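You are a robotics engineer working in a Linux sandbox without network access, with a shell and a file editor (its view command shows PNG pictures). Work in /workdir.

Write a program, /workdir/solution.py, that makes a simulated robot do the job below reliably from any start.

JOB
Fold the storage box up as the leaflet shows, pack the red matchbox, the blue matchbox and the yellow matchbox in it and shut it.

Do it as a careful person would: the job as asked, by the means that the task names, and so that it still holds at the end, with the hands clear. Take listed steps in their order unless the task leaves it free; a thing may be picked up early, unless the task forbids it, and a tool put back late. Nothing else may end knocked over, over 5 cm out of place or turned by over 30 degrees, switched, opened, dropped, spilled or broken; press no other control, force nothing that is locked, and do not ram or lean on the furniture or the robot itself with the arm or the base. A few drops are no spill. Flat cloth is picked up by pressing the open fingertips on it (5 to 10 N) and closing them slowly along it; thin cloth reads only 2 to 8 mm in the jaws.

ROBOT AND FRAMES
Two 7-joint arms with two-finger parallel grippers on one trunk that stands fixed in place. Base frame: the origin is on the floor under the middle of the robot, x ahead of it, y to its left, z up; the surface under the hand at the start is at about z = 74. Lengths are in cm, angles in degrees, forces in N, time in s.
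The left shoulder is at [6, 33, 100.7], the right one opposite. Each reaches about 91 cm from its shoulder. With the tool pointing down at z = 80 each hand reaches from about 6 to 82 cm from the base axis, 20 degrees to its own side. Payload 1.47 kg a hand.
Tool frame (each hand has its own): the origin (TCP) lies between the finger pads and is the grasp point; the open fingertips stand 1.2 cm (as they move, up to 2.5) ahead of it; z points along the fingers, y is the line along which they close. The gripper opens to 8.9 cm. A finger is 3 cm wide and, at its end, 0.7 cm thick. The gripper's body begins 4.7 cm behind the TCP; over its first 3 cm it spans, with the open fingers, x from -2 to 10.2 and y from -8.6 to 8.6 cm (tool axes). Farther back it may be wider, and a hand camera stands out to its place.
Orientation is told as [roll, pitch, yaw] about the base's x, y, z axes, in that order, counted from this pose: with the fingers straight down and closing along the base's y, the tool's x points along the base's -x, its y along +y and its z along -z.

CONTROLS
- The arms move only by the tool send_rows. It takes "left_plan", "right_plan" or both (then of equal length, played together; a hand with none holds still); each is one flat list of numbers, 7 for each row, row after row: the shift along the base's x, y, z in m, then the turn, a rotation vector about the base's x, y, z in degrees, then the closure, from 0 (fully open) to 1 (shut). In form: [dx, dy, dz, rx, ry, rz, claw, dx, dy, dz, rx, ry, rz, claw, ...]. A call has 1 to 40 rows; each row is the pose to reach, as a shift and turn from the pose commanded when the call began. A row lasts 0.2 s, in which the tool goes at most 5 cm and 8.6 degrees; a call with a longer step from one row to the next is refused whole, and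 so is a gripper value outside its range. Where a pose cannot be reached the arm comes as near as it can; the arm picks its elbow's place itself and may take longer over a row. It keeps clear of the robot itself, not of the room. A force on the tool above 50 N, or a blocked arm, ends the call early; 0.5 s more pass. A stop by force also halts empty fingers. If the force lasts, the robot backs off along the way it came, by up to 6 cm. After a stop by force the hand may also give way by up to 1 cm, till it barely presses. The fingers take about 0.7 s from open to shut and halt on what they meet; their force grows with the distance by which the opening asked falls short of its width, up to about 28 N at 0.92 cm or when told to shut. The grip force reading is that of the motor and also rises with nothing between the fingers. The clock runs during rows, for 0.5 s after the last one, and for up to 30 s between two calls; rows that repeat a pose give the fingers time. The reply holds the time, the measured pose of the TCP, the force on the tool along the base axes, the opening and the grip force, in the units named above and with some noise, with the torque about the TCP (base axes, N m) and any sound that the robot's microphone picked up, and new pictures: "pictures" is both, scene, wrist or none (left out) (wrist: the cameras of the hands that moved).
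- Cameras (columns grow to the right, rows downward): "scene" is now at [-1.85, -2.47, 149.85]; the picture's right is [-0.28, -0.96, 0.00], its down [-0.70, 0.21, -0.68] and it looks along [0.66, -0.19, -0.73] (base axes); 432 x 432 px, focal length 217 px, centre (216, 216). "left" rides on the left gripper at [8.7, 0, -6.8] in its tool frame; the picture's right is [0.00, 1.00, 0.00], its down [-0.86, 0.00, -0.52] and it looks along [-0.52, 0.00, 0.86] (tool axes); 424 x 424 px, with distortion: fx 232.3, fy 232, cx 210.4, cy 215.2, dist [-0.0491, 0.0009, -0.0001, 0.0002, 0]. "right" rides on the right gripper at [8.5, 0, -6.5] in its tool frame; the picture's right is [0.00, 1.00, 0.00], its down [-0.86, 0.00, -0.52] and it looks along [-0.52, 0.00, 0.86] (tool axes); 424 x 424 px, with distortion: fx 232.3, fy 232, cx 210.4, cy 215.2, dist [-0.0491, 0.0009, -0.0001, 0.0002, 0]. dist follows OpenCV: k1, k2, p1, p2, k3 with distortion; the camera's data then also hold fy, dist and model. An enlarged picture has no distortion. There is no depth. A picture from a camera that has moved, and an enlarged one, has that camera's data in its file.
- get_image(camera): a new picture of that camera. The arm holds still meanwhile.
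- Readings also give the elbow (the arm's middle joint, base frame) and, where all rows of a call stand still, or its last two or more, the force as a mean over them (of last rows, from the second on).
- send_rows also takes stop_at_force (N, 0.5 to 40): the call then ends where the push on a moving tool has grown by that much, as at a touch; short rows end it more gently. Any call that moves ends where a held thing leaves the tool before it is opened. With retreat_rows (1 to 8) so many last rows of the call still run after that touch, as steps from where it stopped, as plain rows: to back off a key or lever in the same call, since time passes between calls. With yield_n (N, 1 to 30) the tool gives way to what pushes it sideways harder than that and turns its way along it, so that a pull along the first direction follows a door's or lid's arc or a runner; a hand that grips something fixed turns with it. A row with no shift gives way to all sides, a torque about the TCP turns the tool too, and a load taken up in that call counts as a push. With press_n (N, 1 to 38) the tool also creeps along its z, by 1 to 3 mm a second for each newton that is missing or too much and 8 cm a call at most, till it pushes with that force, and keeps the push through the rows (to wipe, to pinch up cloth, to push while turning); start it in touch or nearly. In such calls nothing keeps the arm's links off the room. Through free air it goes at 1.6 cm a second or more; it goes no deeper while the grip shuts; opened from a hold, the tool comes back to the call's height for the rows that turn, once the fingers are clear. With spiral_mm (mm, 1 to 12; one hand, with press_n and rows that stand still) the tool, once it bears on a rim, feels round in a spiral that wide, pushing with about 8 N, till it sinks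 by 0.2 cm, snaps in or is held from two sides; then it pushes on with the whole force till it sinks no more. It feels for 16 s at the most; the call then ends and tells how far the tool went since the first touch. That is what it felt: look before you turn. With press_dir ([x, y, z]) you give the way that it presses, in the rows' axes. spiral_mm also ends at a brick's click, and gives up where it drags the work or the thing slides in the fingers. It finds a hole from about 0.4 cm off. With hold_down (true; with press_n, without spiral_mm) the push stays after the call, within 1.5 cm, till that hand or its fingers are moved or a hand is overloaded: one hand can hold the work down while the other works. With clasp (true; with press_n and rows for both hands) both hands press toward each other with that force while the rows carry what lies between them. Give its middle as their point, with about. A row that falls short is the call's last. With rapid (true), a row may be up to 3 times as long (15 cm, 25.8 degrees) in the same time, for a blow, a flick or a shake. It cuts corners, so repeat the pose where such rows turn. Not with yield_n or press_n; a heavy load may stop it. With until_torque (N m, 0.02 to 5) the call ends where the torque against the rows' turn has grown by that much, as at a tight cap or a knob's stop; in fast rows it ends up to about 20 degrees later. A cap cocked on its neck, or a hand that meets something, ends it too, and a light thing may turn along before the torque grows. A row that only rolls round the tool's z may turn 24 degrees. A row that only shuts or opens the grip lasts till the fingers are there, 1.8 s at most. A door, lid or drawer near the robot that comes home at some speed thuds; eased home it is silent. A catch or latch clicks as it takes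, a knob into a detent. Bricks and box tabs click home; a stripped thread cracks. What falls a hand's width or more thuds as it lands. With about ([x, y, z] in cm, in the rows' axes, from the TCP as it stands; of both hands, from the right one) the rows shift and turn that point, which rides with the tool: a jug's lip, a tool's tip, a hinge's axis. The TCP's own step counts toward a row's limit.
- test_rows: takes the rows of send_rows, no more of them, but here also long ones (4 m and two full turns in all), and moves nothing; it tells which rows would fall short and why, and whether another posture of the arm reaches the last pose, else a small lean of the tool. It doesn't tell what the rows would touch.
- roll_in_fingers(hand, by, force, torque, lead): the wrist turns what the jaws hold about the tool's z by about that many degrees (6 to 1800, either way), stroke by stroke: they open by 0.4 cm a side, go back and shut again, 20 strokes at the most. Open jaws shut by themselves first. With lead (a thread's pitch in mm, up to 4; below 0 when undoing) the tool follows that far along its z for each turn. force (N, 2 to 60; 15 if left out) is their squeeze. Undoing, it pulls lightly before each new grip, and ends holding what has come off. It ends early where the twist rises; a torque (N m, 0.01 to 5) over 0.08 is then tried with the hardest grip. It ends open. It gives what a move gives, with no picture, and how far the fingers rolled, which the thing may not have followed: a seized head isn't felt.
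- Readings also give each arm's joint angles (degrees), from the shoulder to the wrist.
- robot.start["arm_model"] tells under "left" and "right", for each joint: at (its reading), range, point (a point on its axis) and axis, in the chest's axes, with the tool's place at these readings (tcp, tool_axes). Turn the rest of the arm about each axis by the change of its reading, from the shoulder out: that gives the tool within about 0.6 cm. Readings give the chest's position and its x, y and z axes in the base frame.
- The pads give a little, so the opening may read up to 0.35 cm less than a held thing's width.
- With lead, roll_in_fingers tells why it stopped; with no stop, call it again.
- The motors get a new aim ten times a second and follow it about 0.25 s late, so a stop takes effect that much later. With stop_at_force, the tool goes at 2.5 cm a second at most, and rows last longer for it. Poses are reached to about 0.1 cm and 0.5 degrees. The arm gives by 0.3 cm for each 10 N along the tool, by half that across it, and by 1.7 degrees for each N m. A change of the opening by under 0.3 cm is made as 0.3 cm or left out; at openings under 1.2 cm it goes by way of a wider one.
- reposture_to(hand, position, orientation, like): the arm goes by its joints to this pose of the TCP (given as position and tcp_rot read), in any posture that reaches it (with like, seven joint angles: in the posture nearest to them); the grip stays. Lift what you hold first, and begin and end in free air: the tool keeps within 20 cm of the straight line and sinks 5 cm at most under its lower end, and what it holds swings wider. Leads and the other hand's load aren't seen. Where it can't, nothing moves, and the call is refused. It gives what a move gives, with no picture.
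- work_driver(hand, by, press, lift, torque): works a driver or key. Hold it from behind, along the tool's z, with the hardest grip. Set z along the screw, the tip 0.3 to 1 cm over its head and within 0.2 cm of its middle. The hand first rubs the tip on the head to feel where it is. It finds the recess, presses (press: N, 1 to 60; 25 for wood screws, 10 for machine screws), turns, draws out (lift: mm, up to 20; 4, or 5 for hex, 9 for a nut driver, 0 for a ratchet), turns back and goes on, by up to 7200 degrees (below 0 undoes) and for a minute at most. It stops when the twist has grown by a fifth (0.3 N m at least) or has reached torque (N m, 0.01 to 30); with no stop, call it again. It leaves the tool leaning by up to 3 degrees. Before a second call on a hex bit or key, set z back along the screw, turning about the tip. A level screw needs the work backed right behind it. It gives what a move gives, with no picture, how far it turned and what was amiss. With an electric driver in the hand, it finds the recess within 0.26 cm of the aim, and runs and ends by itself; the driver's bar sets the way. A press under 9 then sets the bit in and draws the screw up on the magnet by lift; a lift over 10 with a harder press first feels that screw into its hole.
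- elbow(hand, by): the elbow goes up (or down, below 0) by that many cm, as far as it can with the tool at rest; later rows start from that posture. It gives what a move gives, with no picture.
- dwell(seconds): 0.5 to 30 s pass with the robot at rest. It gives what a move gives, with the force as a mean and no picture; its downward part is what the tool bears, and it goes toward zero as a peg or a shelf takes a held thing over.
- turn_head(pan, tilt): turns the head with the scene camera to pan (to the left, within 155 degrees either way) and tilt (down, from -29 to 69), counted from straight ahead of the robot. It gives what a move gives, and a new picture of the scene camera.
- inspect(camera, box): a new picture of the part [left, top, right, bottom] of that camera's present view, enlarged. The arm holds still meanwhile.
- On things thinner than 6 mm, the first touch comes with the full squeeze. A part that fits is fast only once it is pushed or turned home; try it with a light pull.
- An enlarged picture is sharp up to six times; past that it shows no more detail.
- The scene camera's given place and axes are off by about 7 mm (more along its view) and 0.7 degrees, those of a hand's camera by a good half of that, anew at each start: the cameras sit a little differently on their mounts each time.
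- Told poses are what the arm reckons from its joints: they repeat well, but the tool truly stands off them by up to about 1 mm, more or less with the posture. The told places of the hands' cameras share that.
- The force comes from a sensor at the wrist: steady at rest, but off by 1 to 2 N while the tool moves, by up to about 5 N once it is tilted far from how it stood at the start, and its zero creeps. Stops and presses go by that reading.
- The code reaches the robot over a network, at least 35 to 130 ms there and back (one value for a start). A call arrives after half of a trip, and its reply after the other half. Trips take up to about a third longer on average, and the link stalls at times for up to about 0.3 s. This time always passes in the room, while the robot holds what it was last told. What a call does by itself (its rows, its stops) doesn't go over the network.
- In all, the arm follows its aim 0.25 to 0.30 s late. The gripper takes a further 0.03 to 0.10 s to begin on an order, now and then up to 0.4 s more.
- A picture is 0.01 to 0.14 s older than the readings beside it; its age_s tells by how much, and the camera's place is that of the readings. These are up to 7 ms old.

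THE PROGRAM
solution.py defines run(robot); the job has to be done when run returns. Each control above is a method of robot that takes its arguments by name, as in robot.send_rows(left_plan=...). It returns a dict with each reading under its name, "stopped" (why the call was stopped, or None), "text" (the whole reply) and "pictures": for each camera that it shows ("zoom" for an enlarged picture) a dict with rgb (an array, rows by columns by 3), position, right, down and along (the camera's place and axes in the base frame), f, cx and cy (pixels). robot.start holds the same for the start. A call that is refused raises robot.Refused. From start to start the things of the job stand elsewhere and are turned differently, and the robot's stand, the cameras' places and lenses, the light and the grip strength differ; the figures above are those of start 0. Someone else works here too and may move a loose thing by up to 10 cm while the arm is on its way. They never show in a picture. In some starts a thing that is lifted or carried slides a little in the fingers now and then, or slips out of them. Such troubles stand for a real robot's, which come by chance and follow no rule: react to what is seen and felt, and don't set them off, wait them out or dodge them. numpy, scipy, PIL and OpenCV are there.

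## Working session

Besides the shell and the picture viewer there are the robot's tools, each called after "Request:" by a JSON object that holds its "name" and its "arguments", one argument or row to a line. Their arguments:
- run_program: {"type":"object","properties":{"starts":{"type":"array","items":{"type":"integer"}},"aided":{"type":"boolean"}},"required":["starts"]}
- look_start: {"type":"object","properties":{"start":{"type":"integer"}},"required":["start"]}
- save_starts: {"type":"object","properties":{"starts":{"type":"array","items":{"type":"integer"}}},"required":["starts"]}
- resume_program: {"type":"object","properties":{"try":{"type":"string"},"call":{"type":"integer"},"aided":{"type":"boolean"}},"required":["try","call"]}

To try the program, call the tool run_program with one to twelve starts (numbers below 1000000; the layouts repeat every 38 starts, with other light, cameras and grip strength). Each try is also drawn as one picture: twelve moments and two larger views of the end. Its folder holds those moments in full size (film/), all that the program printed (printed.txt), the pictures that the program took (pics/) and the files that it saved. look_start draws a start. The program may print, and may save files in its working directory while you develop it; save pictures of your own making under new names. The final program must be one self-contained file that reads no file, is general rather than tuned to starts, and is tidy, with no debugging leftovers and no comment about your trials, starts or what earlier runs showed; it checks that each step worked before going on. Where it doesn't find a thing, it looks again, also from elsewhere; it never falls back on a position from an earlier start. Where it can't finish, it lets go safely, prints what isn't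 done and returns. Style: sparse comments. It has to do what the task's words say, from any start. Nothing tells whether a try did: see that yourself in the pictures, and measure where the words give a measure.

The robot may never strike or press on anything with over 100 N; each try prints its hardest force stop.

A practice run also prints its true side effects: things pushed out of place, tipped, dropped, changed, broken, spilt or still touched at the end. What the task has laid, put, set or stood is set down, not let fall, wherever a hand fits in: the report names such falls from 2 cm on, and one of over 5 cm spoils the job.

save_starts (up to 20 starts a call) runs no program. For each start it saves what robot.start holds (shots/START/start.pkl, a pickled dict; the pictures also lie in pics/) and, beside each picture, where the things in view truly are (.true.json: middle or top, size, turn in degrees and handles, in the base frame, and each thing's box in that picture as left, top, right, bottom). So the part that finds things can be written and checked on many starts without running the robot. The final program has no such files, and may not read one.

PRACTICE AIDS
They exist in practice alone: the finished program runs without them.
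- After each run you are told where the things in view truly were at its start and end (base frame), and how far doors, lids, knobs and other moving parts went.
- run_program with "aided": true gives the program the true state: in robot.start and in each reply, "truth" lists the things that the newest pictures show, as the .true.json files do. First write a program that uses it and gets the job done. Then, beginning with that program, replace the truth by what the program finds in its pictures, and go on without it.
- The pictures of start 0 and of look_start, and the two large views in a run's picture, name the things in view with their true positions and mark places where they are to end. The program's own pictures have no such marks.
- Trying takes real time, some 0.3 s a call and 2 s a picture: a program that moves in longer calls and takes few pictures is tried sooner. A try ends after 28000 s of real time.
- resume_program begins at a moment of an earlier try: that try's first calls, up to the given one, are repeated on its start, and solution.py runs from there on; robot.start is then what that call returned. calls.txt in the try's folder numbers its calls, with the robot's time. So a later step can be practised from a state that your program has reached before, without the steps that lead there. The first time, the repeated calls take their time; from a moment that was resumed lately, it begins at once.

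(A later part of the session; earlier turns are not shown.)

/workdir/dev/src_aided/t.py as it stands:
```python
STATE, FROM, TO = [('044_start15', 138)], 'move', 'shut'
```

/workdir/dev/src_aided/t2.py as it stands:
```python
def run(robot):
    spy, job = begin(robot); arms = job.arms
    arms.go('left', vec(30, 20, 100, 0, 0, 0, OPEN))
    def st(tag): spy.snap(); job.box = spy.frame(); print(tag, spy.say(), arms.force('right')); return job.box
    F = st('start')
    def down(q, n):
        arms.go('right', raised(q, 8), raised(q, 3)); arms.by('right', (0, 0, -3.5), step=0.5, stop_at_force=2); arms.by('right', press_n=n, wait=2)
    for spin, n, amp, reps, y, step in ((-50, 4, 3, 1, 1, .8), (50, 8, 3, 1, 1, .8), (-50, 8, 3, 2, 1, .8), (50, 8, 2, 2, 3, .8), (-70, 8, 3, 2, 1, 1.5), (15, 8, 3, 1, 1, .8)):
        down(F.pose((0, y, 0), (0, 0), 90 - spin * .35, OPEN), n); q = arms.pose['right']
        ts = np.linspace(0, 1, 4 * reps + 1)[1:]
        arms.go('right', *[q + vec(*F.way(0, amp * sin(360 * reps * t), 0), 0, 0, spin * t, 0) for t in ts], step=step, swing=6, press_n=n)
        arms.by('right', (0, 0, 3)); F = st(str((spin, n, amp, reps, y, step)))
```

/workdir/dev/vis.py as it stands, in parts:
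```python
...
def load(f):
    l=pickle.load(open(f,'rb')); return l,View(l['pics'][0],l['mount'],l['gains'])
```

```bash
cd /workdir; python - <<'E'
import pickle,numpy as np,glob
np.set_printoptions(precision=0,suppress=True,linewidth=200)
for f in sorted(glob.glob('runs/059*/joints.pkl')+glob.glob('runs/060*/joints.pkl')):
    run=f[5:-11]; P={}
    for n,tag,h,q in pickle.load(open(f'runs/{run}/poses.pkl','rb')): P[n]=q
    seen=set()
    for n,tag,h,j,e,tip,ax in pickle.load(open(f,'rb')):
        if (abs(j[0])>150 or abs(j[2])>150 or abs(j[4])>130) and (tag,h) not in seen:
            seen.add((tag,h)); print(run,n,tag,h,np.array(j),np.array(e),P.get(n))
E
python - <<'E'
import pickle,numpy as np
np.set_printoptions(precision=0,suppress=True,linewidth=200)
run='060_start1';P={}
for n,tag,h,q in pickle.load(open(f'/workdir/runs/{run}/poses.pkl','rb')): P[n]=q
for n,tag,h,j,e,tip,ax in pickle.load(open(f'/workdir/runs/{run}/joints.pkl','rb')):
    if h=='right' and tag in('beR','pack1') : print(n,tag,np.array(j),np.array(e),P.get(n))
E
```

```text
059_start1 40 park right [-175.  -67.  121.   67.   56.   73.  -50.] [ 34. -35. 110.] [ 66. -63.  77.   0.   0. 180.   3.]
059_start11 95 park right [-165.  -37.  118.  122.   45.   48.   14.] [ 26. -33. 123.] [ 41. -66.  77.   0.   0.  90.   5.]
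059_start12 313 feL right [-150.  -28.  113.  104.   39.   84.  123.] [ 22. -30. 126.] [ 52. -48.  91.   2. -20.   7.   0.]
059_start14 123 park right [-132.  -39.  151.  101.   76.   54.  -27.] [ 23. -18. 121.] [ 58.   4.  79.   0. -40. 180.   0.]
059_start15 17 park right [-172.  -50.  120.  103.   51.   58.   18.] [ 31. -34. 118.] [ 48. -70.  77.   0.   0.  90.   5.]
059_start15 219 beL left [  40.   32.   14.  113. -155.   15.   40.] [ 20.  19. 123.] [ 41. -18.  77. -31.  37.  18.   0.]
059_start2 480 pack3 right [-150.  -24.  111.  108.   36.   83.  118.] [ 20. -30. 127.] [ 48. -50.  91.   3. -20.  10.   0.]
059_start3 61 park right [-159.  -80.   91.  114.   81.   85.  -93.] [ 35. -27. 106.] [ 40. -70.  77.   0.   0. 180.   3.]
060_start1 12 park right [-154.  -58.  121.   82.   51.   69.  145.] [ 32. -26. 114.] [ 67. -47.  79.   0.   0.  -4.   6.]
060_start1 505 pack3 right [-151.  -25.  113.  106.   38.   82.  124.] [ 21. -30. 126.] [ 50. -49.  91.   2. -20.   6.   0.]
060_start10 79 park right [-155.  -58.  102.  120.   66.   66.   93.] [ 31. -27. 115.] [ 41. -67.  77.   0.   0.   0.   3.]
060_start12 250 beL right [-151.  -28.  113.  104.   40.   84.  123.] [ 22. -30. 126.] [ 52. -49.  91.   2. -20.   7.   0.]
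060_start12 371 outL right [-151.  -26.  114.  106.   38.   82.  125.] [ 21. -30. 126.] [ 51. -49.  91.   2. -20.   5.   0.]
060_start13 66 park right [-166.  -52.  120.  100.   52.   60.   25.] [ 31. -31. 117.] [ 53. -65.  77.   0.   0.  90.   5.]
060_start14 77 park right [-168.  -35.  113.  129.   46.   46.    3.] [ 25. -34. 124.] [ 32. -70.  77.   0.   0.  90.   5.]
060_start14 194 beL left [  39.   32.   15.  114. -156.   15.   40.] [ 21.  20. 123.] [ 41. -18.  77. -31.  38.  17.   0.]
060_start15 68 park right [-169.  -32.  115.  130.   44.   44.    4.] [ 24. -34. 124.] [ 32. -70.  77.   0.   0.  90.   5.]
060_start15 178 beL left [  40.   32.   14.  114. -154.   15.   39.] [ 20.  19. 123.] [ 41. -18.  77. -31.  37.  18.   0.]
060_start16 55 park right [-150.  -60.  143.   73.   79.   74.  -30.] [ 31. -22. 112.] [ 71. -10.  76.   0. -40. 180.   0.]
060_start17 38 park right [-160.    4.  165.  118.   -2.   62.  176.] [  9. -33. 130.] [ 53. -27. 100.  -4.   0.  -3.   9.]
060_start19 272 outL left [ 154.  -37. -114.  148.   -4.  -15. -140.] [ 26.  37. 123.] [38. -8. 81. -8. 44. 10.  0.]
060_start3 61 park right [-159.  -81.   90.  114.   82.   86.  -93.] [ 35. -28. 105.] [ 40. -70.  77.   0.   0. 180.   3.]
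060_start6 12 park right [-152.  -57.  120.   86.   52.   68.   58.] [ 31. -25. 115.] [ 66. -47.  79.   0.   0.  81.   6.]
228 beR [-36.  13.   9. 107.  15.  73.  12.] [ 16. -39. 128.] [ 51. -48.  91.   2. -20. 135.   0.]
229 beR [-32.  13.   5. 107.  16.  73.  50.] [ 16. -39. 128.] [ 51. -48.  91.   2. -20.  97.   0.]
230 beR [-18.  12.  21. 138.  -8.  31.  92.] [ 17. -35. 128.] [ 48. -31.  76.   0.   0.  97.   5.]
231 beR [-18.  12.  21. 137.  -8.  32.  92.] [ 17. -35. 128.] [ 49. -30.  76.   0.   0.  97.   0.]
238 beR [-18.  12.  21. 138.  -7.  32.  92.] [ 17. -35. 128.] [ 48. -30.  76.   0.   0.  97.   3.]
239 beR [-19.   0.  22. 135.   0.  45.  86.] [ 11. -33. 130.] [ 48. -30.  84.   0.   0.  97.   3.]
240 beR [-34.  13.   7. 107.  16.  73.  50.] [ 16. -39. 128.] [ 51. -48.  91.   2. -20.  97.   0.]
241 beR [-26.  12.  -1. 107.  18.  73. 139.] [ 16. -38. 128.] [ 51. -48.  91.   2. -20.   7.   0.]
242 beR [-30.  42.   9.  98.  50.  60. 117.] [ 27. -44. 119.] [ 64. -38.  77. -13. -47.   7.   0.]
243 beR [-21.  18.  17. 132.  72.  22. 101.] [ 20. -36. 127.] [ 57. -31.  77. -24. -25.   7.   0.]
244 beR [-36.  30.   7. 105.  48.  68. 116.] [ 22. -44. 123.] [ 59. -42.  83. -13. -47.   7.   0.]
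245 beR [-26.  36.   6.  89.  36.  80. 139.] [ 25. -42. 122.] [ 60. -36.  86.   5. -45.   7.   0.]
246 beR [-30.  34.   4.  91.  35.  83. 135.] [ 24. -43. 122.] [ 57. -41.  86.   5. -45.   7.   0.]
250 beR [-26.  12.  -2. 107.  18.  73. 138.] [ 16. -38. 128.] [ 51. -48.  91.   2. -20.   7.   0.]
251 beR [-97. -52.  76. 107.  52.  87. 144.] [ 14. -11. 120.] [ 55. -26. 100.  -4.  -0.   7.   9.]
253 beR [-144.  -40.   99.  104.   50.   92.  115.] [ 25. -26. 123.] [ 51. -49.  91.   2. -20.   7.   0.]
254 beR [-146.  -34.   94.   88.   44.  106.  123.] [ 23. -28. 125.] [ 51. -49. 103.   2. -20.   7.   0.]
256 beR [-45.  13.  19. 107.  13.  72.  14.] [ 15. -40. 128.] [ 51. -49.  91.   2. -20. 135.   0.]
428 pack1 [-43.  11.  16. 110.  14.  72.  12.] [ 15. -39. 128.] [ 50. -49.  91.   2. -20. 135.   0.]
429 pack1 [-43.   8.  15.  94.  15.  90.  16.] [ 13. -38. 129.] [ 50. -49. 103.   2. -20. 135.   0.]
431 pack1 [-33.  11.   5. 109.  16.  72. 140.] [ 15. -38. 129.] [ 50. -49.  91.   2. -20.   5.   0.]
434 pack1 [-27.  43.  -1.  81.   5.  50. 150.] [ 27. -44. 118.] [ 66. -63.  80.  -7.   0.  -2.   6.]
436 pack1 [-28.  45.   0.  82.   4.  47. 151.] [ 28. -44. 118.] [ 66. -63.  77.  -7.   0.  -2.   6.]
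437 pack1 [-28.  48.  -0.  82.   5.  44. 151.] [ 28. -45. 117.] [ 66. -63.  75.  -7.   0.  -2.   6.]
438 pack1 [-28.  47.  -0.  82.   5.  44. 151.] [ 28. -45. 117.] [ 66. -63.  75.  -7.   0.  -2.   3.]
439 pack1 [-27.  45.  -1.  82.   5.  47. 151.] [ 28. -44. 118.] [ 66. -63.  77.  -7.   0.  -2.   3.]
440 pack1 [-19.  14.   3. 132.   3.  27. 156.] [ 18. -37. 128.] [ 53. -46.  77.  -7.  -1.   5.   3.]
441 pack1 [-14.   6.   4. 134.   2.  33. 163.] [ 14. -35. 129.] [ 52. -41.  82.  -7.  -1.   5.   3.]
442 pack1 [ 37.   6. -25. 135.  14.  32. 176.] [ 14. -30. 129.] [ 52. -22.  82.  -6.  -7.   5.   3.]
443 pack1 [ 35.  14. -22. 135.  22.  26. 169.] [ 17. -28. 128.] [ 52. -22.  77.  -6.  -7.   5.   3.]
444 pack1 [ 33.  18. -20. 134.  27.  23. 166.] [ 18. -27. 127.] [ 52. -22.  75.  -6.  -7.   5.   3.]
445 pack1 [ 33.  18. -20. 134.  27.  23. 166.] [ 18. -27. 127.] [ 52. -22.  75.  -7.  -6.   5.   4.]
446 pack1 [ 52.   5. -40. 135.  14.  34. 176.] [ 13. -30. 130.] [ 51. -22.  83.  -7.  -6.   5.   4.]
448 pack1 [ 20.  17. -53. 108.  30.  78. 130.] [ 18. -33. 128.] [ 50. -49.  91.   2. -20.   5.   0.]
449 pack1 [-97. -54.  74. 108.  54.  89. 144.] [ 14. -11. 119.] [ 55. -26. 100.  -4.  -0.   5.   9.]
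451 pack1 [-143.  -40.   97.  105.   50.   93.  115.] [ 25. -26. 123.] [ 50. -49.  91.   2. -20.   5.   0.]
452 pack1 [-144.  -34.   91.   90.   45.  106.  123.] [ 22. -28. 125.] [ 50. -49. 103.   2. -20.   5.   0.]
454 pack1 [-40.  11.  12. 109.  15.  72.  11.] [ 15. -39. 128.] [ 50. -49.  91.   2. -20. 135.   0.]
```

```bash
cd /workdir; ls; ls src dev; wc src/*; cat mk.sh; cat src/t.py src/t2.py
```

```text
__pycache__
dev
mk.sh
mont.py
pics
runs
shots
solution.py
src
start0
tmp
dev:
cal1.py
clear.py
clear2.py
clr.py
dry.py
dry2.py
dry3.py
e1.py
e10.py
e11.py
e12.py
e13.py
e14.py
e15.py
e16.py
e17.py
e18.py
e19.py
e2.py
e20.py
e21.py
e22.py
e23.py
e24.py
e3.py
e4.py
e5.py
e6.py
e7.py
e8.py
e9.py
inner.py
kin.py
lay.py
lib.py
lib_old.py
mb.py
rect.py
sim.py
src_aided
steps.py
sub.py
touch.py
vis.py

src:
a_core.py
b1_card.py
b2_see.py
c_moves.py
d_fold.py
e_pack.py
t.py
t1.py
t2.py
x_dbg.py
y_aid.py
  246  1184  9261 src/a_core.py
   48   344  2392 src/b1_card.py
  250  1900 13927 src/b2_see.py
   85   578  3372 src/c_moves.py
  347  2101 16843 src/d_fold.py
  286  1696 14089 src/e_pack.py
    1     5    25 src/t.py
   19   170  1365 src/t1.py
   10    92   694 src/t2.py
   83   812  5868 src/x_dbg.py
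   37   293  2744 src/y_aid.py
 1412  9175 70580 total
#!/bin/sh
cat src/[a-e]*_*.py src/x_dbg.py "$@" > solution.py
STATE, TO = None, 'shut'
def run(robot):
    spy, job = midway(robot, [('057_start6', 333), ('057_start19', 356)])
    s = -1 if spy.tag == 'inL' else 1
    arms, box, hand = job.arms, job.box, HAND[s]; S = hand[0].upper()
    def say(t): A = spy.angles(); print(t, A[S + 'OW'], A[S + 'WT'], A[S + 'IW'], 'w', arms.width(hand), (arms.force(hand) @ box.axes).round(1), extra(arms.last)[-20:])
    say('start')
    for angle, z, lean in ((145, 2.0, 8), (155, 1.3, 4), (163, 1.0, 2), (168, 1.0, 2), (172, 1.0, 2), (180, 1.0, 2)):
        arms.go(hand, closing(box, s, angle, z, lean), step=0.4, swing=4, wait=2); say(angle)
    arms.by(hand, width=0, wait=5); say('shut')
    arms.by(hand, width=2.5, wait=3); say('open')
```

```bash
cd /workdir; cat src/a_core.py src/c_moves.py
```

```text
"""Folds the mailer box, packs the three matchboxes in it and shuts it.

Lengths are in cm and angles in degrees. A hand pose is [tip x, y, z, lean x, lean y, yaw, opening].
The box frame has X to the right, Y toward the lid and its origin under the middle of the floor;
a side s is 1 for the right and -1 for the left.
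"""
import re
from functools import partial
from types import SimpleNamespace

import cv2
import numpy as np
from numpy.linalg import norm
from scipy import ndimage
from scipy.spatial.transform import Rotation

TABLE = 74.0
OPEN = 8.88
SHOULDER, WRIST, REACH = np.array([6, 33, 100.7]), 26.9, 63.8
DOWN = np.diag([-1.0, 1.0, -1.0])
HAND = {1: 'right', -1: 'left'}
COLOURS = ('blue', 'red', 'yellow')
MATCHBOX, LABEL = np.array([5.4, 3.8, 1.7]), (3.7, 1.9)


class Trouble(Exception):
    pass


def vec(*values):
    return np.array(values, float)


def sin(a):
    return np.sin(np.radians(a))


def cos(a):
    return np.cos(np.radians(a))


def heading(a):
    return vec(cos(a), sin(a), 0)


def turn(*v):
    return Rotation.from_rotvec(np.radians(v)).as_matrix()


def rotvec(matrix):
    return np.degrees(Rotation.from_matrix(matrix).as_rotvec())


def wrap(a, period=360):
    return (a + period / 2) % period - period / 2


# ---------------------------------------------------------------- hands

def tip_ahead(width):
    return np.sqrt(5.5 ** 2 - (width / 2 - 0.86) ** 2) - 2.97


def tool_axes(q):
    return turn(-q[4], q[3], 0) @ turn(0, 0, q[5]) @ DOWN


def tool_pose(q):
    axes = tool_axes(q)
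    return q[:3] - axes[:, 2] * tip_ahead(q[6]), axes


def pose_of(tip, axes, near_yaw, width):
    a = np.cross([0, 0, 1], -axes[:, 2])
    a *= np.degrees(np.arccos(np.clip(-axes[2, 2], -1, 1))) / max(norm(a), 1e-9)
    yaw = near_yaw + rotvec(turn(*-a) @ axes @ DOWN @ turn(0, 0, -near_yaw))[2]
    return vec(*tip, a[1], -a[0], yaw, width)


def shifted(q, by=(0, 0, 0), width=None):
    return vec(*(q[:3] + by), *q[3:6], q[6] if width is None else width)


def raised(q, height, width=None):
    return shifted(q, (0, 0, height), width)


def stretch(q):
    """How far the right wrist would be from its shoulder."""
    axis = tool_axes(q)[:, 2]
    arm = q[:3] - WRIST * axis - SHOULDER * (1, -1, 1)
    return np.hypot(arm @ axis, norm(np.cross(arm, axis)) - 7.6)


def bearing(point, s=1):
    """The direction of the point from the shoulder."""
    return np.degrees(np.arctan2(point[1] + s * SHOULDER[1], point[0] - SHOULDER[0]))


def within_reach(q):
    while stretch(q) > REACH - 1:
        q = shifted(q, -0.5 * heading(bearing(q)))
    return q


def usual_joints(s, q):
    """Roughly the joint angles at q with the elbow on top."""
    a = bearing(q[:3] - WRIST * tool_axes(q)[:, 2], s)
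    return vec(s * a, 0, 0, 105, 0, 70, s * (180 + a - q[5]))


class Frame:
    """Where the box stands; turned is 0 when its lid points straight away from the robot."""

    def __init__(self, x, y, turned):
        self.origin, self.turned, self.axes = vec(x, y, TABLE), turned, turn(0, 0, turned - 90)

    def way(self, *v):
        return self.axes @ v

    def at(self, *p):
        return self.origin + self.axes @ p

    def local(self, p):
        return (p - self.origin) @ self.axes

    def pose(self, p, lean=(0, 0), yaw=0, width=0):
        return vec(*self.at(*p), *self.way(*lean, 0)[:2], yaw + self.turned, width)

    def finger(self, p, lean, yaw, width, side):
        """The pose that puts the tip of the finger on the given side at p."""
        q = self.pose(p, lean, yaw, width)
        across = tool_axes(q)[:, 1]
        return shifted(q, -across * np.sign(across @ self.way(*side)) * width / 2)

    def corner(self, p, lean, way):
        """The pose that puts at p the corner of the shut fingers that leads along the way."""
        q = self.pose(p, lean)
        axes = tool_axes(q)
        return shifted(q, -axes @ (np.sign(self.way(*way) @ axes) * (1.55, 0.59, 0)))


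class Arms:
    def __init__(self, robot):
        self.robot, self.last, self.pose, self.clicks = robot, robot.start, {}, 0
        for hand in HAND.values():
            self.pose[hand] = vec(0, 0, 0, 0, 0, 145, OPEN)
            self.sync(hand)

    def measured(self, hand):
        axes = Rotation.from_euler('xyz', self.last[hand + '_tcp_rot'], degrees=True).as_matrix() @ DOWN
        return vec(*self.last[hand + '_position']), axes

    def sync(self, hand):
        point, axes = self.measured(hand)
        yaw, width = self.pose[hand][5:]
        self.pose[hand] = pose_of(point + axes[:, 2] * tip_ahead(width), axes, yaw, width)

    def width(self, hand):
        return self.last[hand + '_grip_width']

    def force(self, hand):
        return vec(*self.last[hand + '_wrist_force'])

    def rows(self, hand, path, step, swing):
        rows, start = [], self.pose[hand]
        for goal in path:
            poses = [tool_pose(start + (goal - start) * f) for f in np.linspace(0, 1, 9)]
            need = [max(norm(b[0] - a[0]) / step, norm(rotvec(b[1] @ a[1].T)) / swing) for a, b in zip(poses, poses[1:])]
            n = int(np.ceil(max(8 * max(need), abs(goal[6] - start[6]) / 2.5, 1) - 1e-6))
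            rows += [start + (goal - start) * k / n for k in range(1, n + 1)]
            start = goal
        return rows

    def plan(self, hand, rows):
        point, axes = tool_pose(self.pose[hand])
        numbers = []
        for q in rows:
            p, a = tool_pose(q)
            numbers += [*(p - point) / 100, *rotvec(a @ axes.T), np.clip(1 - q[6] / OPEN, 0, 1)]
        return {hand + '_plan': [float(x) for x in numbers]}

    def go(self, hand, *path, step=4.0, swing=7.5, wait=0, until_lost=False, **options):
        """Moves through the poses, by at most step and swing a row; tells whether a touch ended the move."""
        rows = self.rows(hand, path, step, swing)
        rows += [rows[-1]] * wait
        for _ in range(len(rows) // 40 + 6):
            part = rows[:40]
            self.last = self.robot.send_rows(**self.plan(hand, part), **options)
            self.pose[hand], text = part[-1].copy(), self.last['text']
            self.clicks += text.count('click')
            (point, axes), (aim, aim_axes) = self.measured(hand), tool_pose(part[-1])
            off, skew = norm(point - aim), norm(rotvec(axes @ aim_axes.T))
            short = 'out of reach' in text or norm(self.force(hand)) < 4 and (off > 0.15 or skew > 1)
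            if self.last['stopped'] or 'press_n' in options or short:
                self.sync(hand)
            if 'left the tool' in text and until_lost and self.width(hand) < self.pose[hand][6] + 0.15:
                return True
            if 'left the tool' in text or 'out of reach' in text and (off > 1.5 or skew > 12):
                done = min(max(map(int, re.findall(r'row (\d+)', text))), len(part))
                self.pose[hand][6] = part[done - 1][6]
                rows = self.rows(hand, rows[min(done, len(rows) - 1):], 4.8, 8.2)
            elif self.last['stopped']:
                if 'stop_at_force' not in options:
                    raise Trouble('a move of the %s hand was stopped by force' % hand)
                return True
            elif len(rows) > 40:
                rows = rows[40:]
            else:
                return False
        raise Trouble('the %s hand could not reach its pose' % hand)

    def by(self, hand, shift=(0, 0, 0), width=None, **options):
        return self.go(hand, shifted(self.pose[hand], shift, width), **options)

    def twisted(self, s):
        """Whether the arm has flipped or wound up, which would take it to its limits or to the other arm."""
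        off = abs(self.last[HAND[s] + '_joint angles'] - usual_joints(s, self.pose[HAND[s]]))
        return max(off[2], off[4], off[6]) > 65 or self.last[HAND[s] + '_joint angles'][5] < 15

    def untwist(self, s, q):
        hand, (point, axes) = HAND[s], tool_pose(q)
        self.by(hand, (0, 0, max(q[2] - self.pose[hand][2], 0)))
        self.last = self.robot.reposture_to(hand=hand, position=point.tolist(), like=usual_joints(s, q).clip(-165, 165).tolist(),
                                            orientation=Rotation.from_matrix(axes @ DOWN).as_euler('xyz', degrees=True).tolist())
        self.pose[hand][5] = q[5]
        self.sync(hand)

    def dwell(self, seconds):
        self.last = self.robot.dwell(seconds=seconds)

    def press(self, hand, q, force, stay=True):
        self.go(hand, raised(q, 8), raised(q, 3))
        if self.by(hand, (0, 0, -2.2), step=0.5, stop_at_force=6) or not self.by(hand, (0, 0, -1.7), step=0.3, stop_at_force=2):
            raise Trouble('the %s hand did not find the card where it was seen' % hand)
        self.by(hand, press_n=force, hold_down=stay, press_dir=[0, 0, -1], wait=2)

    def draw_back(self, hand):
        """Sets down what the hand carries, loosens its fingers and draws it back along them."""
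        self.sync(hand)
        q, width = self.pose[hand], self.width(hand)
        if width > max(3, q[6] + 0.25):
            self.by(hand, (0, 0, TABLE - q[2]), step=0.5, stop_at_force=4)
        if q[2] < TABLE + 16:
            self.by(hand, width=min(width + 1.5, OPEN), wait=2)
            self.by(hand, -9 * tool_axes(q)[:, 2], stop_at_force=15)

# ---------------------------------------------------------------- poses at the box

GRIP, LEAN = 3.8, 7


def outward(s):
    """The yaw that turns the hand's camera to side s."""
    return 180 - 90 * s


def resting(box, s, yaw):
    return box.pose((s * 22, -5, 17), (s * 20, 0), yaw - box.turned)


def slanted(box, s, p, lean=45):
    return box.pose((s * p[0], p[1], p[2]), (s * lean, 0))


def front_grip(box, s, width=0, lean=0, tipped=0, out=0):
    """The pinch on the front wall, with the box tipped onto its edge on side s."""
    x, z = 8.57 - GRIP, 2.0 * cos(out)
    p = (s * (8.57 - x * cos(tipped) + z * sin(tipped)), -HALF - 2 * sin(out) - width / 12,
         (x + 0.35) * sin(tipped) + z * cos(tipped))
    return box.pose(p, (s * (lean + tipped), -out), outward(s), width)


def lid_grip(box, s, width=0, back=0, y=HALF):
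    return box.pose((s * (8.0 + back * sin(27)), y, 12.4 + back * cos(27)), (s * 27, 0), outward(s), width)


def side_jaws(box, s, x, z, lean, width, back=8):
    """Jaws across the wall on side s, with the inner finger's tip at x, z."""
    axes = box.axes @ turn(0, s * lean, 0) @ turn(back, 0, 0) @ turn(0, 0, 90) @ DOWN
    tip = box.at(s * (x + width / 2 * cos(lean)), -0.4, z - width / 2 * sin(lean))
    return pose_of(tip, axes, box.turned, width)


def under_side(box, s, angle, radius, width=0):
    return side_jaws(box, s, 8.9 + radius * cos(angle), radius * sin(angle), 45, width)


def rolling(box, s, angle):
    """The inner finger rolls the inner wall over by the angle while the outer one backs the outer wall."""
    radius = 2.75 - 0.4 * min(angle / 100, 1)
    hinge, radius = (8.57, radius) if angle <= 90 else (8.1, radius - 0.47)
    off = 0.1 + 0.59 * sin(max(45 - angle, 0))
    x, z = hinge - radius * sin(angle) + off * cos(angle), 5.65 + radius * cos(angle) + off * sin(angle)
    lean = min(45, (180 - angle) / 2)
    return side_jaws(box, s, x, z, lean, 4.1 if angle < 90 else (8.72 - x) / cos(lean))


def closing(box, s, angle, z, lean):
    x = 8.1 - (0.1 + (5.45 - z) * sin(180 - angle)) / cos(180 - angle)
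    return side_jaws(box, s, x, z + 0.2, lean, (8.62 - x) / cos(lean))


def behind_flap(box, s, hinge, angle, radius, z, end=1, lean=45):
    """A finger behind a flap on an upright crease at the back (end 1) or front (end -1), folded by the angle."""
    y = 5.45 - radius * sin(angle) + 1.55 * np.clip((90 - angle) / 25, -1, 1)
    return slanted(box, s, (hinge + radius * cos(angle), end * y, z), lean)


def corner_at(box, y, z, edge):
    return slanted(box, 1, (3, y - edge * 1.55, z + 0.38), 40)


def on_lid(box, angle, radius, off=0.1):
    return corner_at(box, HALF - radius * sin(angle) + off * cos(angle), 5.45 + radius * cos(angle) + off * sin(angle), -1)


def on_tuck(box, angle, bend, radius, off=0.1, edge=1):
    total = angle + bend
    return corner_at(box, HALF - 10.4 * sin(angle) - radius * sin(total) + off * cos(total),
                     5.45 + 10.4 * cos(angle) + radius * cos(total) + off * sin(total), edge)


def touching(q):
    """The pose that has the lowest part of the shut fingertips where q has their middle."""
    axes = tool_axes(q)[:, :2]
    return shifted(q, axes @ (np.tanh(15 * axes[2]) * (1.55, 0.6)))


def gap_to(matchbox, point):
    return max(abs((point[:2] - matchbox[:2]) @ turn(0, 0, matchbox[2])[:2, :2]) - MATCHBOX[:2] / 2)
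```

```bash
cd /workdir; cat src/d_fold.py
```

```text
# ---------------------------------------------------------------- the job

class Bench:
    """What is known of the table, and the ways to look at it."""

    def __init__(self, robot):
        self.robot, self.arms = robot, Arms(robot)
        self.mount, self.gains = np.zeros(6), 1
        self.box = self.mat = None
        self.angles, self.matchboxes, self.packed = {}, {}, []

    def view(self):
        return View(self.robot.get_image(camera='right')['pictures']['right'], self.mount, self.gains)

    def travel(self, goal, height=18):
        """Takes the empty right hand to the goal, over everything on the table."""
        now = self.arms.pose['right']
        top = TABLE + height
        self.arms.go('right', *[within_reach(raised(q, top - q[2])) for q in (now, goal) if q[2] < top - 1], goal, wait=1)

    def peer(self, point, height=26, yaw=None):
        """A picture of the point from above, or from as near to that as the arm gets."""
        aimed = yaw is None
        yaw = max(bearing(point) + 25, 10) if aimed else yaw
        above = vec(max(point[0], 32), point[1], TABLE + height) + 3 * heading(yaw)
        for short in range(60):
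            way = heading(bearing(above))
            q = vec(*(above - short * way), *-way[:2] * min(1.3 * short, 22) * aimed, yaw, OPEN)
            if stretch(q) < REACH - 2 and (self.mat is None or q[0] < self.mat.back - 4):
                break
        self.travel(q, 24)
        return self.view()

    def survey(self):
        """Finds the blank, the mat and the matchboxes, and from three sides of the blank how the camera sits."""
        self.arms.untwist(-1, vec(32, 20, 106, 0, 0, 0, 0))
        turns = np.arange(-180, 180, 4)
        rough = find_box(View(self.robot.start['pictures']['scene']), Frame(55, -25, 0), {}, 55, turns)
        for place in ([rough.origin] if rough else []) + [(40, -28), (62, -28), (50, -5), (50, -50)]:
            views = [self.peer(place, 38)]
            box = find_box(views[0], Frame(*place[:2], 0), {}, 50, turns)
            if box is None:
                continue
            views += [self.peer(box.at(0, 5, 0), 26, 190), self.peer(box.origin + (8, 8, 0), 30, 95)]
            self.gains = card_gains(views, box)
            views = [View(view.picture, gains=self.gains) for view in views]
            self.box, _, self.mount = fit(views, box, {}, (), (10, 7, 4, 2.5, 2), np.zeros(6))
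            if sum(borne_out(view, self.box, {}) for view in views) > 1:
                break
        else:
            raise Trouble('the flat box was not found')
        mat = self.mat = find_mat(views, self.box.at(0, 6, 0))
        for colour in COLOURS:
            seen = (find_matchbox(view, mat, colour, (mat.edge + 20, mat.left - 22), 32) for view in views[::-1])
            self.matchboxes[colour] = next((m for m in seen if m is not None), None)
            if self.matchboxes[colour] is None:
                self.locate(colour)

    def spot(self, view, colour, near, half):
        for labelled in (True, False):
            seen = find_matchbox(view, self.mat, colour, near, half, labelled)
            if seen is not None:
                self.matchboxes[colour] = seen
                return True
        return False

    def locate(self, colour):
        mat, known = self.mat, self.matchboxes[colour]
        places = [(mat.edge + x, y) for y in (mat.left - 3, mat.left - 24, mat.right + 5, mat.right - 14) for x in (34, 12)]
        if known is not None:
            places = [known[:2]] + sorted(places, key=lambda place: norm(place - known[:2]))
        if not any(self.spot(self.peer(place), colour, place, 18) for place in places):
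            raise Trouble('the %s matchbox was not found' % colour)

    def rest(self, s, yaw=None):
        """Takes the hand up beside the box; with a yaw, makes it ready for the next step."""
        arms, hand = self.arms, HAND[s]
        goal = resting(self.box, s, arms.pose[hand][5])
        arms.go(hand, goal)
        if yaw is not None or arms.twisted(s):
            goal[5] = 135 if yaw is None else self.box.turned + yaw
            if arms.twisted(s) or abs(goal[5] - arms.pose[hand][5]) > 120:
                arms.untwist(s, raised(goal, 12))
            arms.go(hand, goal)

    def measure(self, expected=None):
        """Finds the box again from above; the folds just made are sought anywhere, but first where expected."""
        for x, y, z in ((0, 1.5, 25.5), (4, 1.5, 31), (-3, -2, 33)):
            self.travel(self.box.pose((x, y, z), (0, -4), 0, OPEN), 0)
            view = self.view()
            found = measure_box(view, self.box, {**self.angles, **(expected or {})}, expected or ())
            if found:
                self.box, self.angles = found
                return view
        raise Trouble('the box was not found as it should be')

    def look(self, expected=None):
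        self.rest(-1)
        if self.arms.pose['right'][2] < TABLE + 22:
            self.rest(1)
        view = self.measure(expected)
        self.rest(1)
        return view


class Folding(Bench):
    def pinch(self, s, lean=0, width=5):
        arms, hand, start = self.arms, HAND[s], front_grip(self.box, s, width, lean)
        self.rest(s, outward(s))
        arms.go(hand, raised(start, 9), start, wait=1)
        arms.go(hand, *[front_grip(self.box, s, width * f, lean) for f in (0.6, 0.3, 0)], wait=3)
        if not 0.08 < arms.width(hand) < 0.5:
            raise Trouble('the front wall is not in the fingers')

    def let_go(self, s):
        self.arms.by(HAND[s], self.box.way(0, -0.25, 0), 3, wait=2)
        self.arms.by(HAND[s], (0, 0, 8))

    def hold_lid(self, s, at=HALF):
        arms, box, hand = self.arms, self.box, HAND[s]
        axes, shift = folded(self.angles)['lid']
        y = (axes @ (0, 17.7, 0) + shift)[1] - 0.4
        self.rest(s, outward(s))
        arms.go(hand, lid_grip(box, s, 6, 9, y), lid_grip(box, s, 6, 0, y), wait=1)
        arms.go(hand, lid_grip(box, s, 3, 0, (y + at) / 2), lid_grip(box, s, 1.3, 0, at), lid_grip(box, s, 0, 0, at), step=1, wait=3)
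        if not 0.08 < arms.width(hand) < 0.7:
            raise Trouble('the lid is not in the fingers')

    def free_lid(self, s):
        self.arms.by(HAND[s], width=5, wait=2)
        self.arms.go(HAND[s], lid_grip(self.box, s, 5, 9))

    def front_wall(self):
        arms, box = self.arms, self.box

        def pad(angle, depth, out=0):
            lean = min(27, 90 - angle)
            p = (-5.5, -HALF - 0.1 - 5.25 * cos(angle) + depth * sin(lean) - out, 0.1 + 5.3 * sin(angle) - depth * cos(lean))
            return box.finger(p, (0, -lean), 270, OPEN, (0, -1, 0))

        def over(angle):
            return box.finger((-5.5, -HALF - 4.3 * cos(angle), 0.2 + 4.3 * sin(angle)), (0, 0), 270, OPEN, (0, -1, 0))

        self.rest(1, 90)
        self.rest(-1, 270)
        arms.press('right', box.pose((5.5, 1.5, 0.6), (22, 8), 90), 15)
        arms.go('left', raised(pad(0, -3, 0.9), 10))
        arms.go('left', pad(0, -3, 0.9), pad(0, 2.2, 0.9), step=2)
        arms.go('left', *[pad(a, 2.2 - a / 75) for a in (0, 10, 20, 35, 50, 63, 76, 90)],
                *[over(a) for a in (105, 120, 132, 144, 153)], step=1.5)
        arms.dwell(12)
        arms.go('left', over(110), raised(over(80), 4))
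        self.rest(-1)
        arms.by('right', (1, 0, 8))

    def crease_back(self):
        arms, box = self.arms, self.box

        def arc(a):
            return box.pose((GRIP, HALF - 10.7 * cos(a) + 2 * sin(0.6 * a), 10.7 * sin(a) + 2 * cos(0.6 * a)), (0, 0.6 * a), 90)

        self.pinch(1)
        self.rest(-1, 270)
        arms.press('left', box.pose((-6, 8.7, 0.6), (-27, 0), 270), 6)
        arms.go('right', *[arc(a) for a in range(10, 61, 10)], step=1.5, wait=12)
        arms.go('left', box.pose((-7, 9, 8), (-27, 0), 270), box.pose((-8, 7, 17), (-27, 0), 270), box.pose((-20, -2, 18), (-20, 0), 270))
        arms.go('right', *[arc(a) for a in range(50, -1, -10)], step=2)

    def back_wall(self):
        arms, box = self.arms, self.box

        def lift(a):
            return box.pose((9.5, 6.9 + 13.2 * cos(a), max(1.2, 13.2 * sin(a) - 3.8)), (45, min(a / 3 - 20, 0)))

        def push(a):
            radius = np.interp(a, (100, 125), (9.5, 4.5))
            return box.corner((8.25, HALF + radius * cos(a) + 0.1 * sin(a), 0.1 + radius * sin(a) - 0.1 * cos(a)),
                              (49, np.interp(a, (75, 115), (12, 0))), (0, -sin(a), cos(a)))

        creased = self.angles.get('back', 0) > 12
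        if creased:
            self.rest(-1, 270)
        else:
            self.crease_back()
        arms.press('left', box.pose((-6, 0, 0.6), (-25, -5), 270), 15)
        if not creased:
            self.let_go(1)
        self.rest(1, 0)
        arms.go('right', *[box.pose(p, (45, -11)) for p in ((17, 17.5, 7), (14.8, 18, 1.2), (10.5, 18.3, 1.2))], step=3)
        arms.go('right', lift(30), lift(45), lift(60), push(75), push(87), step=2, wait=10)
        arms.go('right', push(75), lift(60), lift(38), step=3)
        arms.go('left', box.pose((-8, 0, 7), (-25, -5), 270))
        arms.press('left', box.pose((-17, 0, 0.2), (-10, 0), 270, 6.6), 20)
        arms.go('right', lift(45), lift(60), *[push(a) for a in (75, 88, 100, 112, 125, 137)], step=2)
        arms.go('right', push(146), push(158), step=0.3, stop_at_force=10)
        arms.dwell(12)
        arms.go('right', *[push(a) for a in (137, 125, 112, 100, 88, 80)], slanted(box, 1, (14.5, 9, 10)), step=2)
        arms.by('left', (0, 0, 8))

    def ear(self, s, end, most):
        arms, box, hand = self.arms, self.box, HAND[s]

        def at(angle, radius=3.1):
            q = behind_flap(box, s, 8.8, angle, radius, 1.6, end)
            if end > 0:  # lean away from the lid's wing
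                late = np.clip((angle - 90) / 60, 0, 1)
                q[2:5] = q[2] + 1 + 0.6 * late, *box.way(s * (45 - 23 * late), -18 - 9 * late, 0)[:2]
            return q

        start = shifted(at(0, 3.8), box.way(0, end * 1.7, 0))
        arms.go(hand, *[shifted(start, box.way(s * x, y, z)) for x, y, z in ((4, -3, 13), (3, 0, 7), (2, 0, 0))], start)
        arms.go(hand, at(0, 3.8), at(25, 3.7), at(50, 3.4), *[at(a) for a in (70, 90, 115, 140, most)], step=1.5, wait=4)
        arms.go(hand, at(140), at(110), at(80), shifted(at(80), box.way(s * 7, 0, 6)))

    def back_ear(self, s):
        self.pinch(s)
        self.hold_lid(-s)
        self.let_go(s)
        self.rest(s, 0)
        self.ear(s, 1, 165)
        if s > 0:  # lifting the lid bends this wing into the side wall's way
            self.arms.go('right', *[slanted(self.box, 1, (x, y, 11.5)) for x, y in ((15, 2), (11, 2), (11, 5.4))], step=1.5, wait=5)
            self.arms.go('right', *[slanted(self.box, 1, (x, 2, 11.5)) for x in (11, 15)])
        self.free_lid(-s)

    def front_ear(self, s):
        self.rest(s, 0)
        self.pinch(-s, 14)
        self.ear(s, -1, 162)
        self.let_go(-s)

    def outer_wall(self, s):
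        arms, box, hand, other = self.arms, self.box, HAND[s], HAND[-s]
        self.rest(s, 0)
        self.pinch(-s)
        arms.go(other, front_grip(box, -s, 0, 0, 12, 3))
        arms.go(hand, slanted(box, s, (22.5, -1.5, 7)))
        arms.go(hand, slanted(box, s, (22.5, -1.5, 1)), slanted(box, s, (17.5, -1.5, 1)), step=2)
        arms.go(other, front_grip(box, -s, 0, 0, 0, 2))
        arms.go(hand, *[under_side(box, s, a, r) for a, r in ((25, 8.5), (45, 8.2), (65, 8), (78, 7), (87, 4.5))], step=1.5, wait=15)
        arms.go(hand, *[under_side(box, s, a, r) for a, r in ((75, 6), (55, 8), (35, 9), (30, 13))], step=3)
        self.let_go(-s)

    def inner_wall(self, s):
        arms, box, hand = self.arms, self.box, HAND[s]
        first, clicks = self.angles.get(HAND[-s] + ' inner') != 90, arms.clicks
        if first:  # the back wall has to be kept upright till one side is locked
            self.pinch(s)
            self.hold_lid(-s, HALF + 0.4)
            self.let_go(s)
        else:
            self.pinch(-s, 22)
        self.rest(s, 0)
        arms.go(hand, under_side(box, s, 28, 14), under_side(box, s, 22, 9))
        arms.go(hand, under_side(box, s, 45, 8.2), under_side(box, s, 65, 8), under_side(box, s, 78, 8.2, 4.2), step=1.5)
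        arms.go(hand, *[rolling(box, s, a) for a in range(0, 111, 10)], step=0.6, swing=4)
        for angle, z, lean in ((130, 3, 15), (145, 2, 8), (155, 1.3, 4), (163, 1, 2), (171, 1, 2), (180, 1, 2)):
            arms.go(hand, closing(box, s, angle, z, lean), step=0.4, swing=4, wait=2)
        arms.by(hand, width=0, wait=5)
        arms.by(hand, width=2.5, wait=3)
        arms.by(hand, (0, 0, 6.5))
        if arms.clicks < clicks + 2:  # the tabs are not home yet: press on the wall's top
            arms.go(hand, side_jaws(box, s, 8.2, 7, 0, 0, 5), wait=2)
            arms.by(hand, (0, 0, -2), step=0.2, stop_at_force=10)
            arms.by(hand, (0, 0, 3))
        arms.by(hand, (0, 0, 4))
        (self.free_lid if first else self.let_go)(-s)

    def wing(self, s):
        arms, box, hand = self.arms, self.box, HAND[s]

        def at(angle):
            return behind_flap(box, s, 8.25, angle, 2.9, 8.9, 1, 55)

        start = slanted(box, s, (11.3, 8.5, 8.9), 55)
        self.rest(s, 0)
        self.pinch(-s, width=3)
        arms.go(hand, shifted(start, box.way(s * 4.5, -6, 6)), shifted(start, box.way(s * 2.5, 0, 4)), start)
        arms.go(hand, *[at(a) for a in (0, 25, 50, 70, 90, 115, 140, 162)], step=1.5)
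        arms.dwell(8)
        arms.go(hand, at(130), at(100), at(80), shifted(at(80), box.way(s * 7, 0, 3)))
        self.let_go(-s)

    def tuck(self):
        arms, box = self.arms, self.box

        def at(bend, off=0.1):
            return on_tuck(box, 0, bend, 3.6, off, np.clip((bend - 90) / 12, -1, 1))

        start = at(0, 1.5)
        self.rest(1, 0)
        self.hold_lid(-1)
        arms.go('right', shifted(start, box.way(14, -5, 0)), shifted(start, box.way(10, 0, 0)), start)
        arms.go('right', *[at(a) for a in (0, 25, 50, 78, 90, 102, 118)], step=1.5, wait=3)
        arms.go('right', at(100), at(80), at(45), shifted(at(45), box.way(10, 0, 2)))
        self.free_lid(-1)

    def shut(self):
        arms, box = self.arms, self.box
        self.rest(1, 0)
        self.rest(-1, 270)
        arms.press('left', box.pose((-8.1 - 1.55 * cos(25), 0, 5.55 - sin(25)), (-25, 0), 270, 6), 12)
        start = on_lid(box, 0, 9.5, 1.5)
        arms.go('right', shifted(start, box.way(12, 0, 0)), start)
        arms.go('right', *[on_lid(box, a, 9.5) for a in (0, 15, 30, 45, 60, 72, 84)], step=2.5, wait=5)
        arms.go('right', on_lid(box, 72, 9.5), on_lid(box, 58, 10.4), on_tuck(box, 58, 62, 0), step=2.5)
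        for part in (((60, 63, 1.5), (62, 67, 2.9)), ((60, 85, 3),), ((55, 100, 3), (54, 112, 3)), ((61, 112, 3),), ((69, 109, 3),)):
            arms.go('right', *[on_tuck(box, *p) for p in part], step=1.5)
        arms.by('right', box.way(0, -2, 0.5))
        arms.by('right', (0, 0, 6))
        arms.go('right', on_lid(box, 60, 9.5, 0.3), *[on_lid(box, a, 9.5) for a in (65, 75, 84)], step=1.5)
        arms.by('right', (0, 0, -1.6), step=0.3, stop_at_force=12)
        arms.by('right', (0, 0, 8))
        arms.by('left', box.way(-4, 0, 9))

    def drag(self, goal):
        """One stroke with the open fingers pressed on the blank, which slips and follows by about half."""
        arms, box, pivot = self.arms, self.box, (0, 3.5, 0)
        way, spin = goal.origin - box.origin, np.clip(goal.turned - box.turned, -19, 19)
        way *= min(1, 5 / max(norm(way), 1e-6))
        after = Frame(*(box.origin + way)[:2], box.turned + spin)
        way = after.at(*pivot) - box.at(*pivot)
        start = shifted(box.pose(pivot, (0, 0), 90 - 0.8 * spin, OPEN), -0.55 * way)
        start[3] -= 3 * max(stretch(start) + 2 - REACH, 0)
        arms.press('right', start, 8, False)
        q, sway = arms.pose['right'], box.way(0, min(abs(spin) / 2, 3), 0)
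        arms.go('right', *[q + vec(*(2.1 * way * t + sway * sin(720 * t)), 0, 0, 2.6 * spin * t, 0) for t in np.arange(1, 9) / 8],
                step=0.8, swing=6, press_n=8, press_dir=[0, 0, -1])
        arms.by('right', (0, 0, 4))
        self.box = after

    def bring(self, goal, near, straight):
        for _ in range(14):
            self.measure()
            off = abs(goal.origin - self.box.origin)
            if off[0] < near and off[1] < near + 1 and abs(self.box.turned) < straight:
                return
            self.drag(goal)
        raise Trouble('the flat box could not be slid into place')

    def carry_box(self, goal):
        self.arms.go('right', resting(goal, 1, self.arms.pose['right'][5]))
        self.pinch(-1)
        self.arms.go('left', front_grip(goal, -1), step=1.5, swing=3, wait=2)
        self.box = goal
        self.let_go(-1)
```

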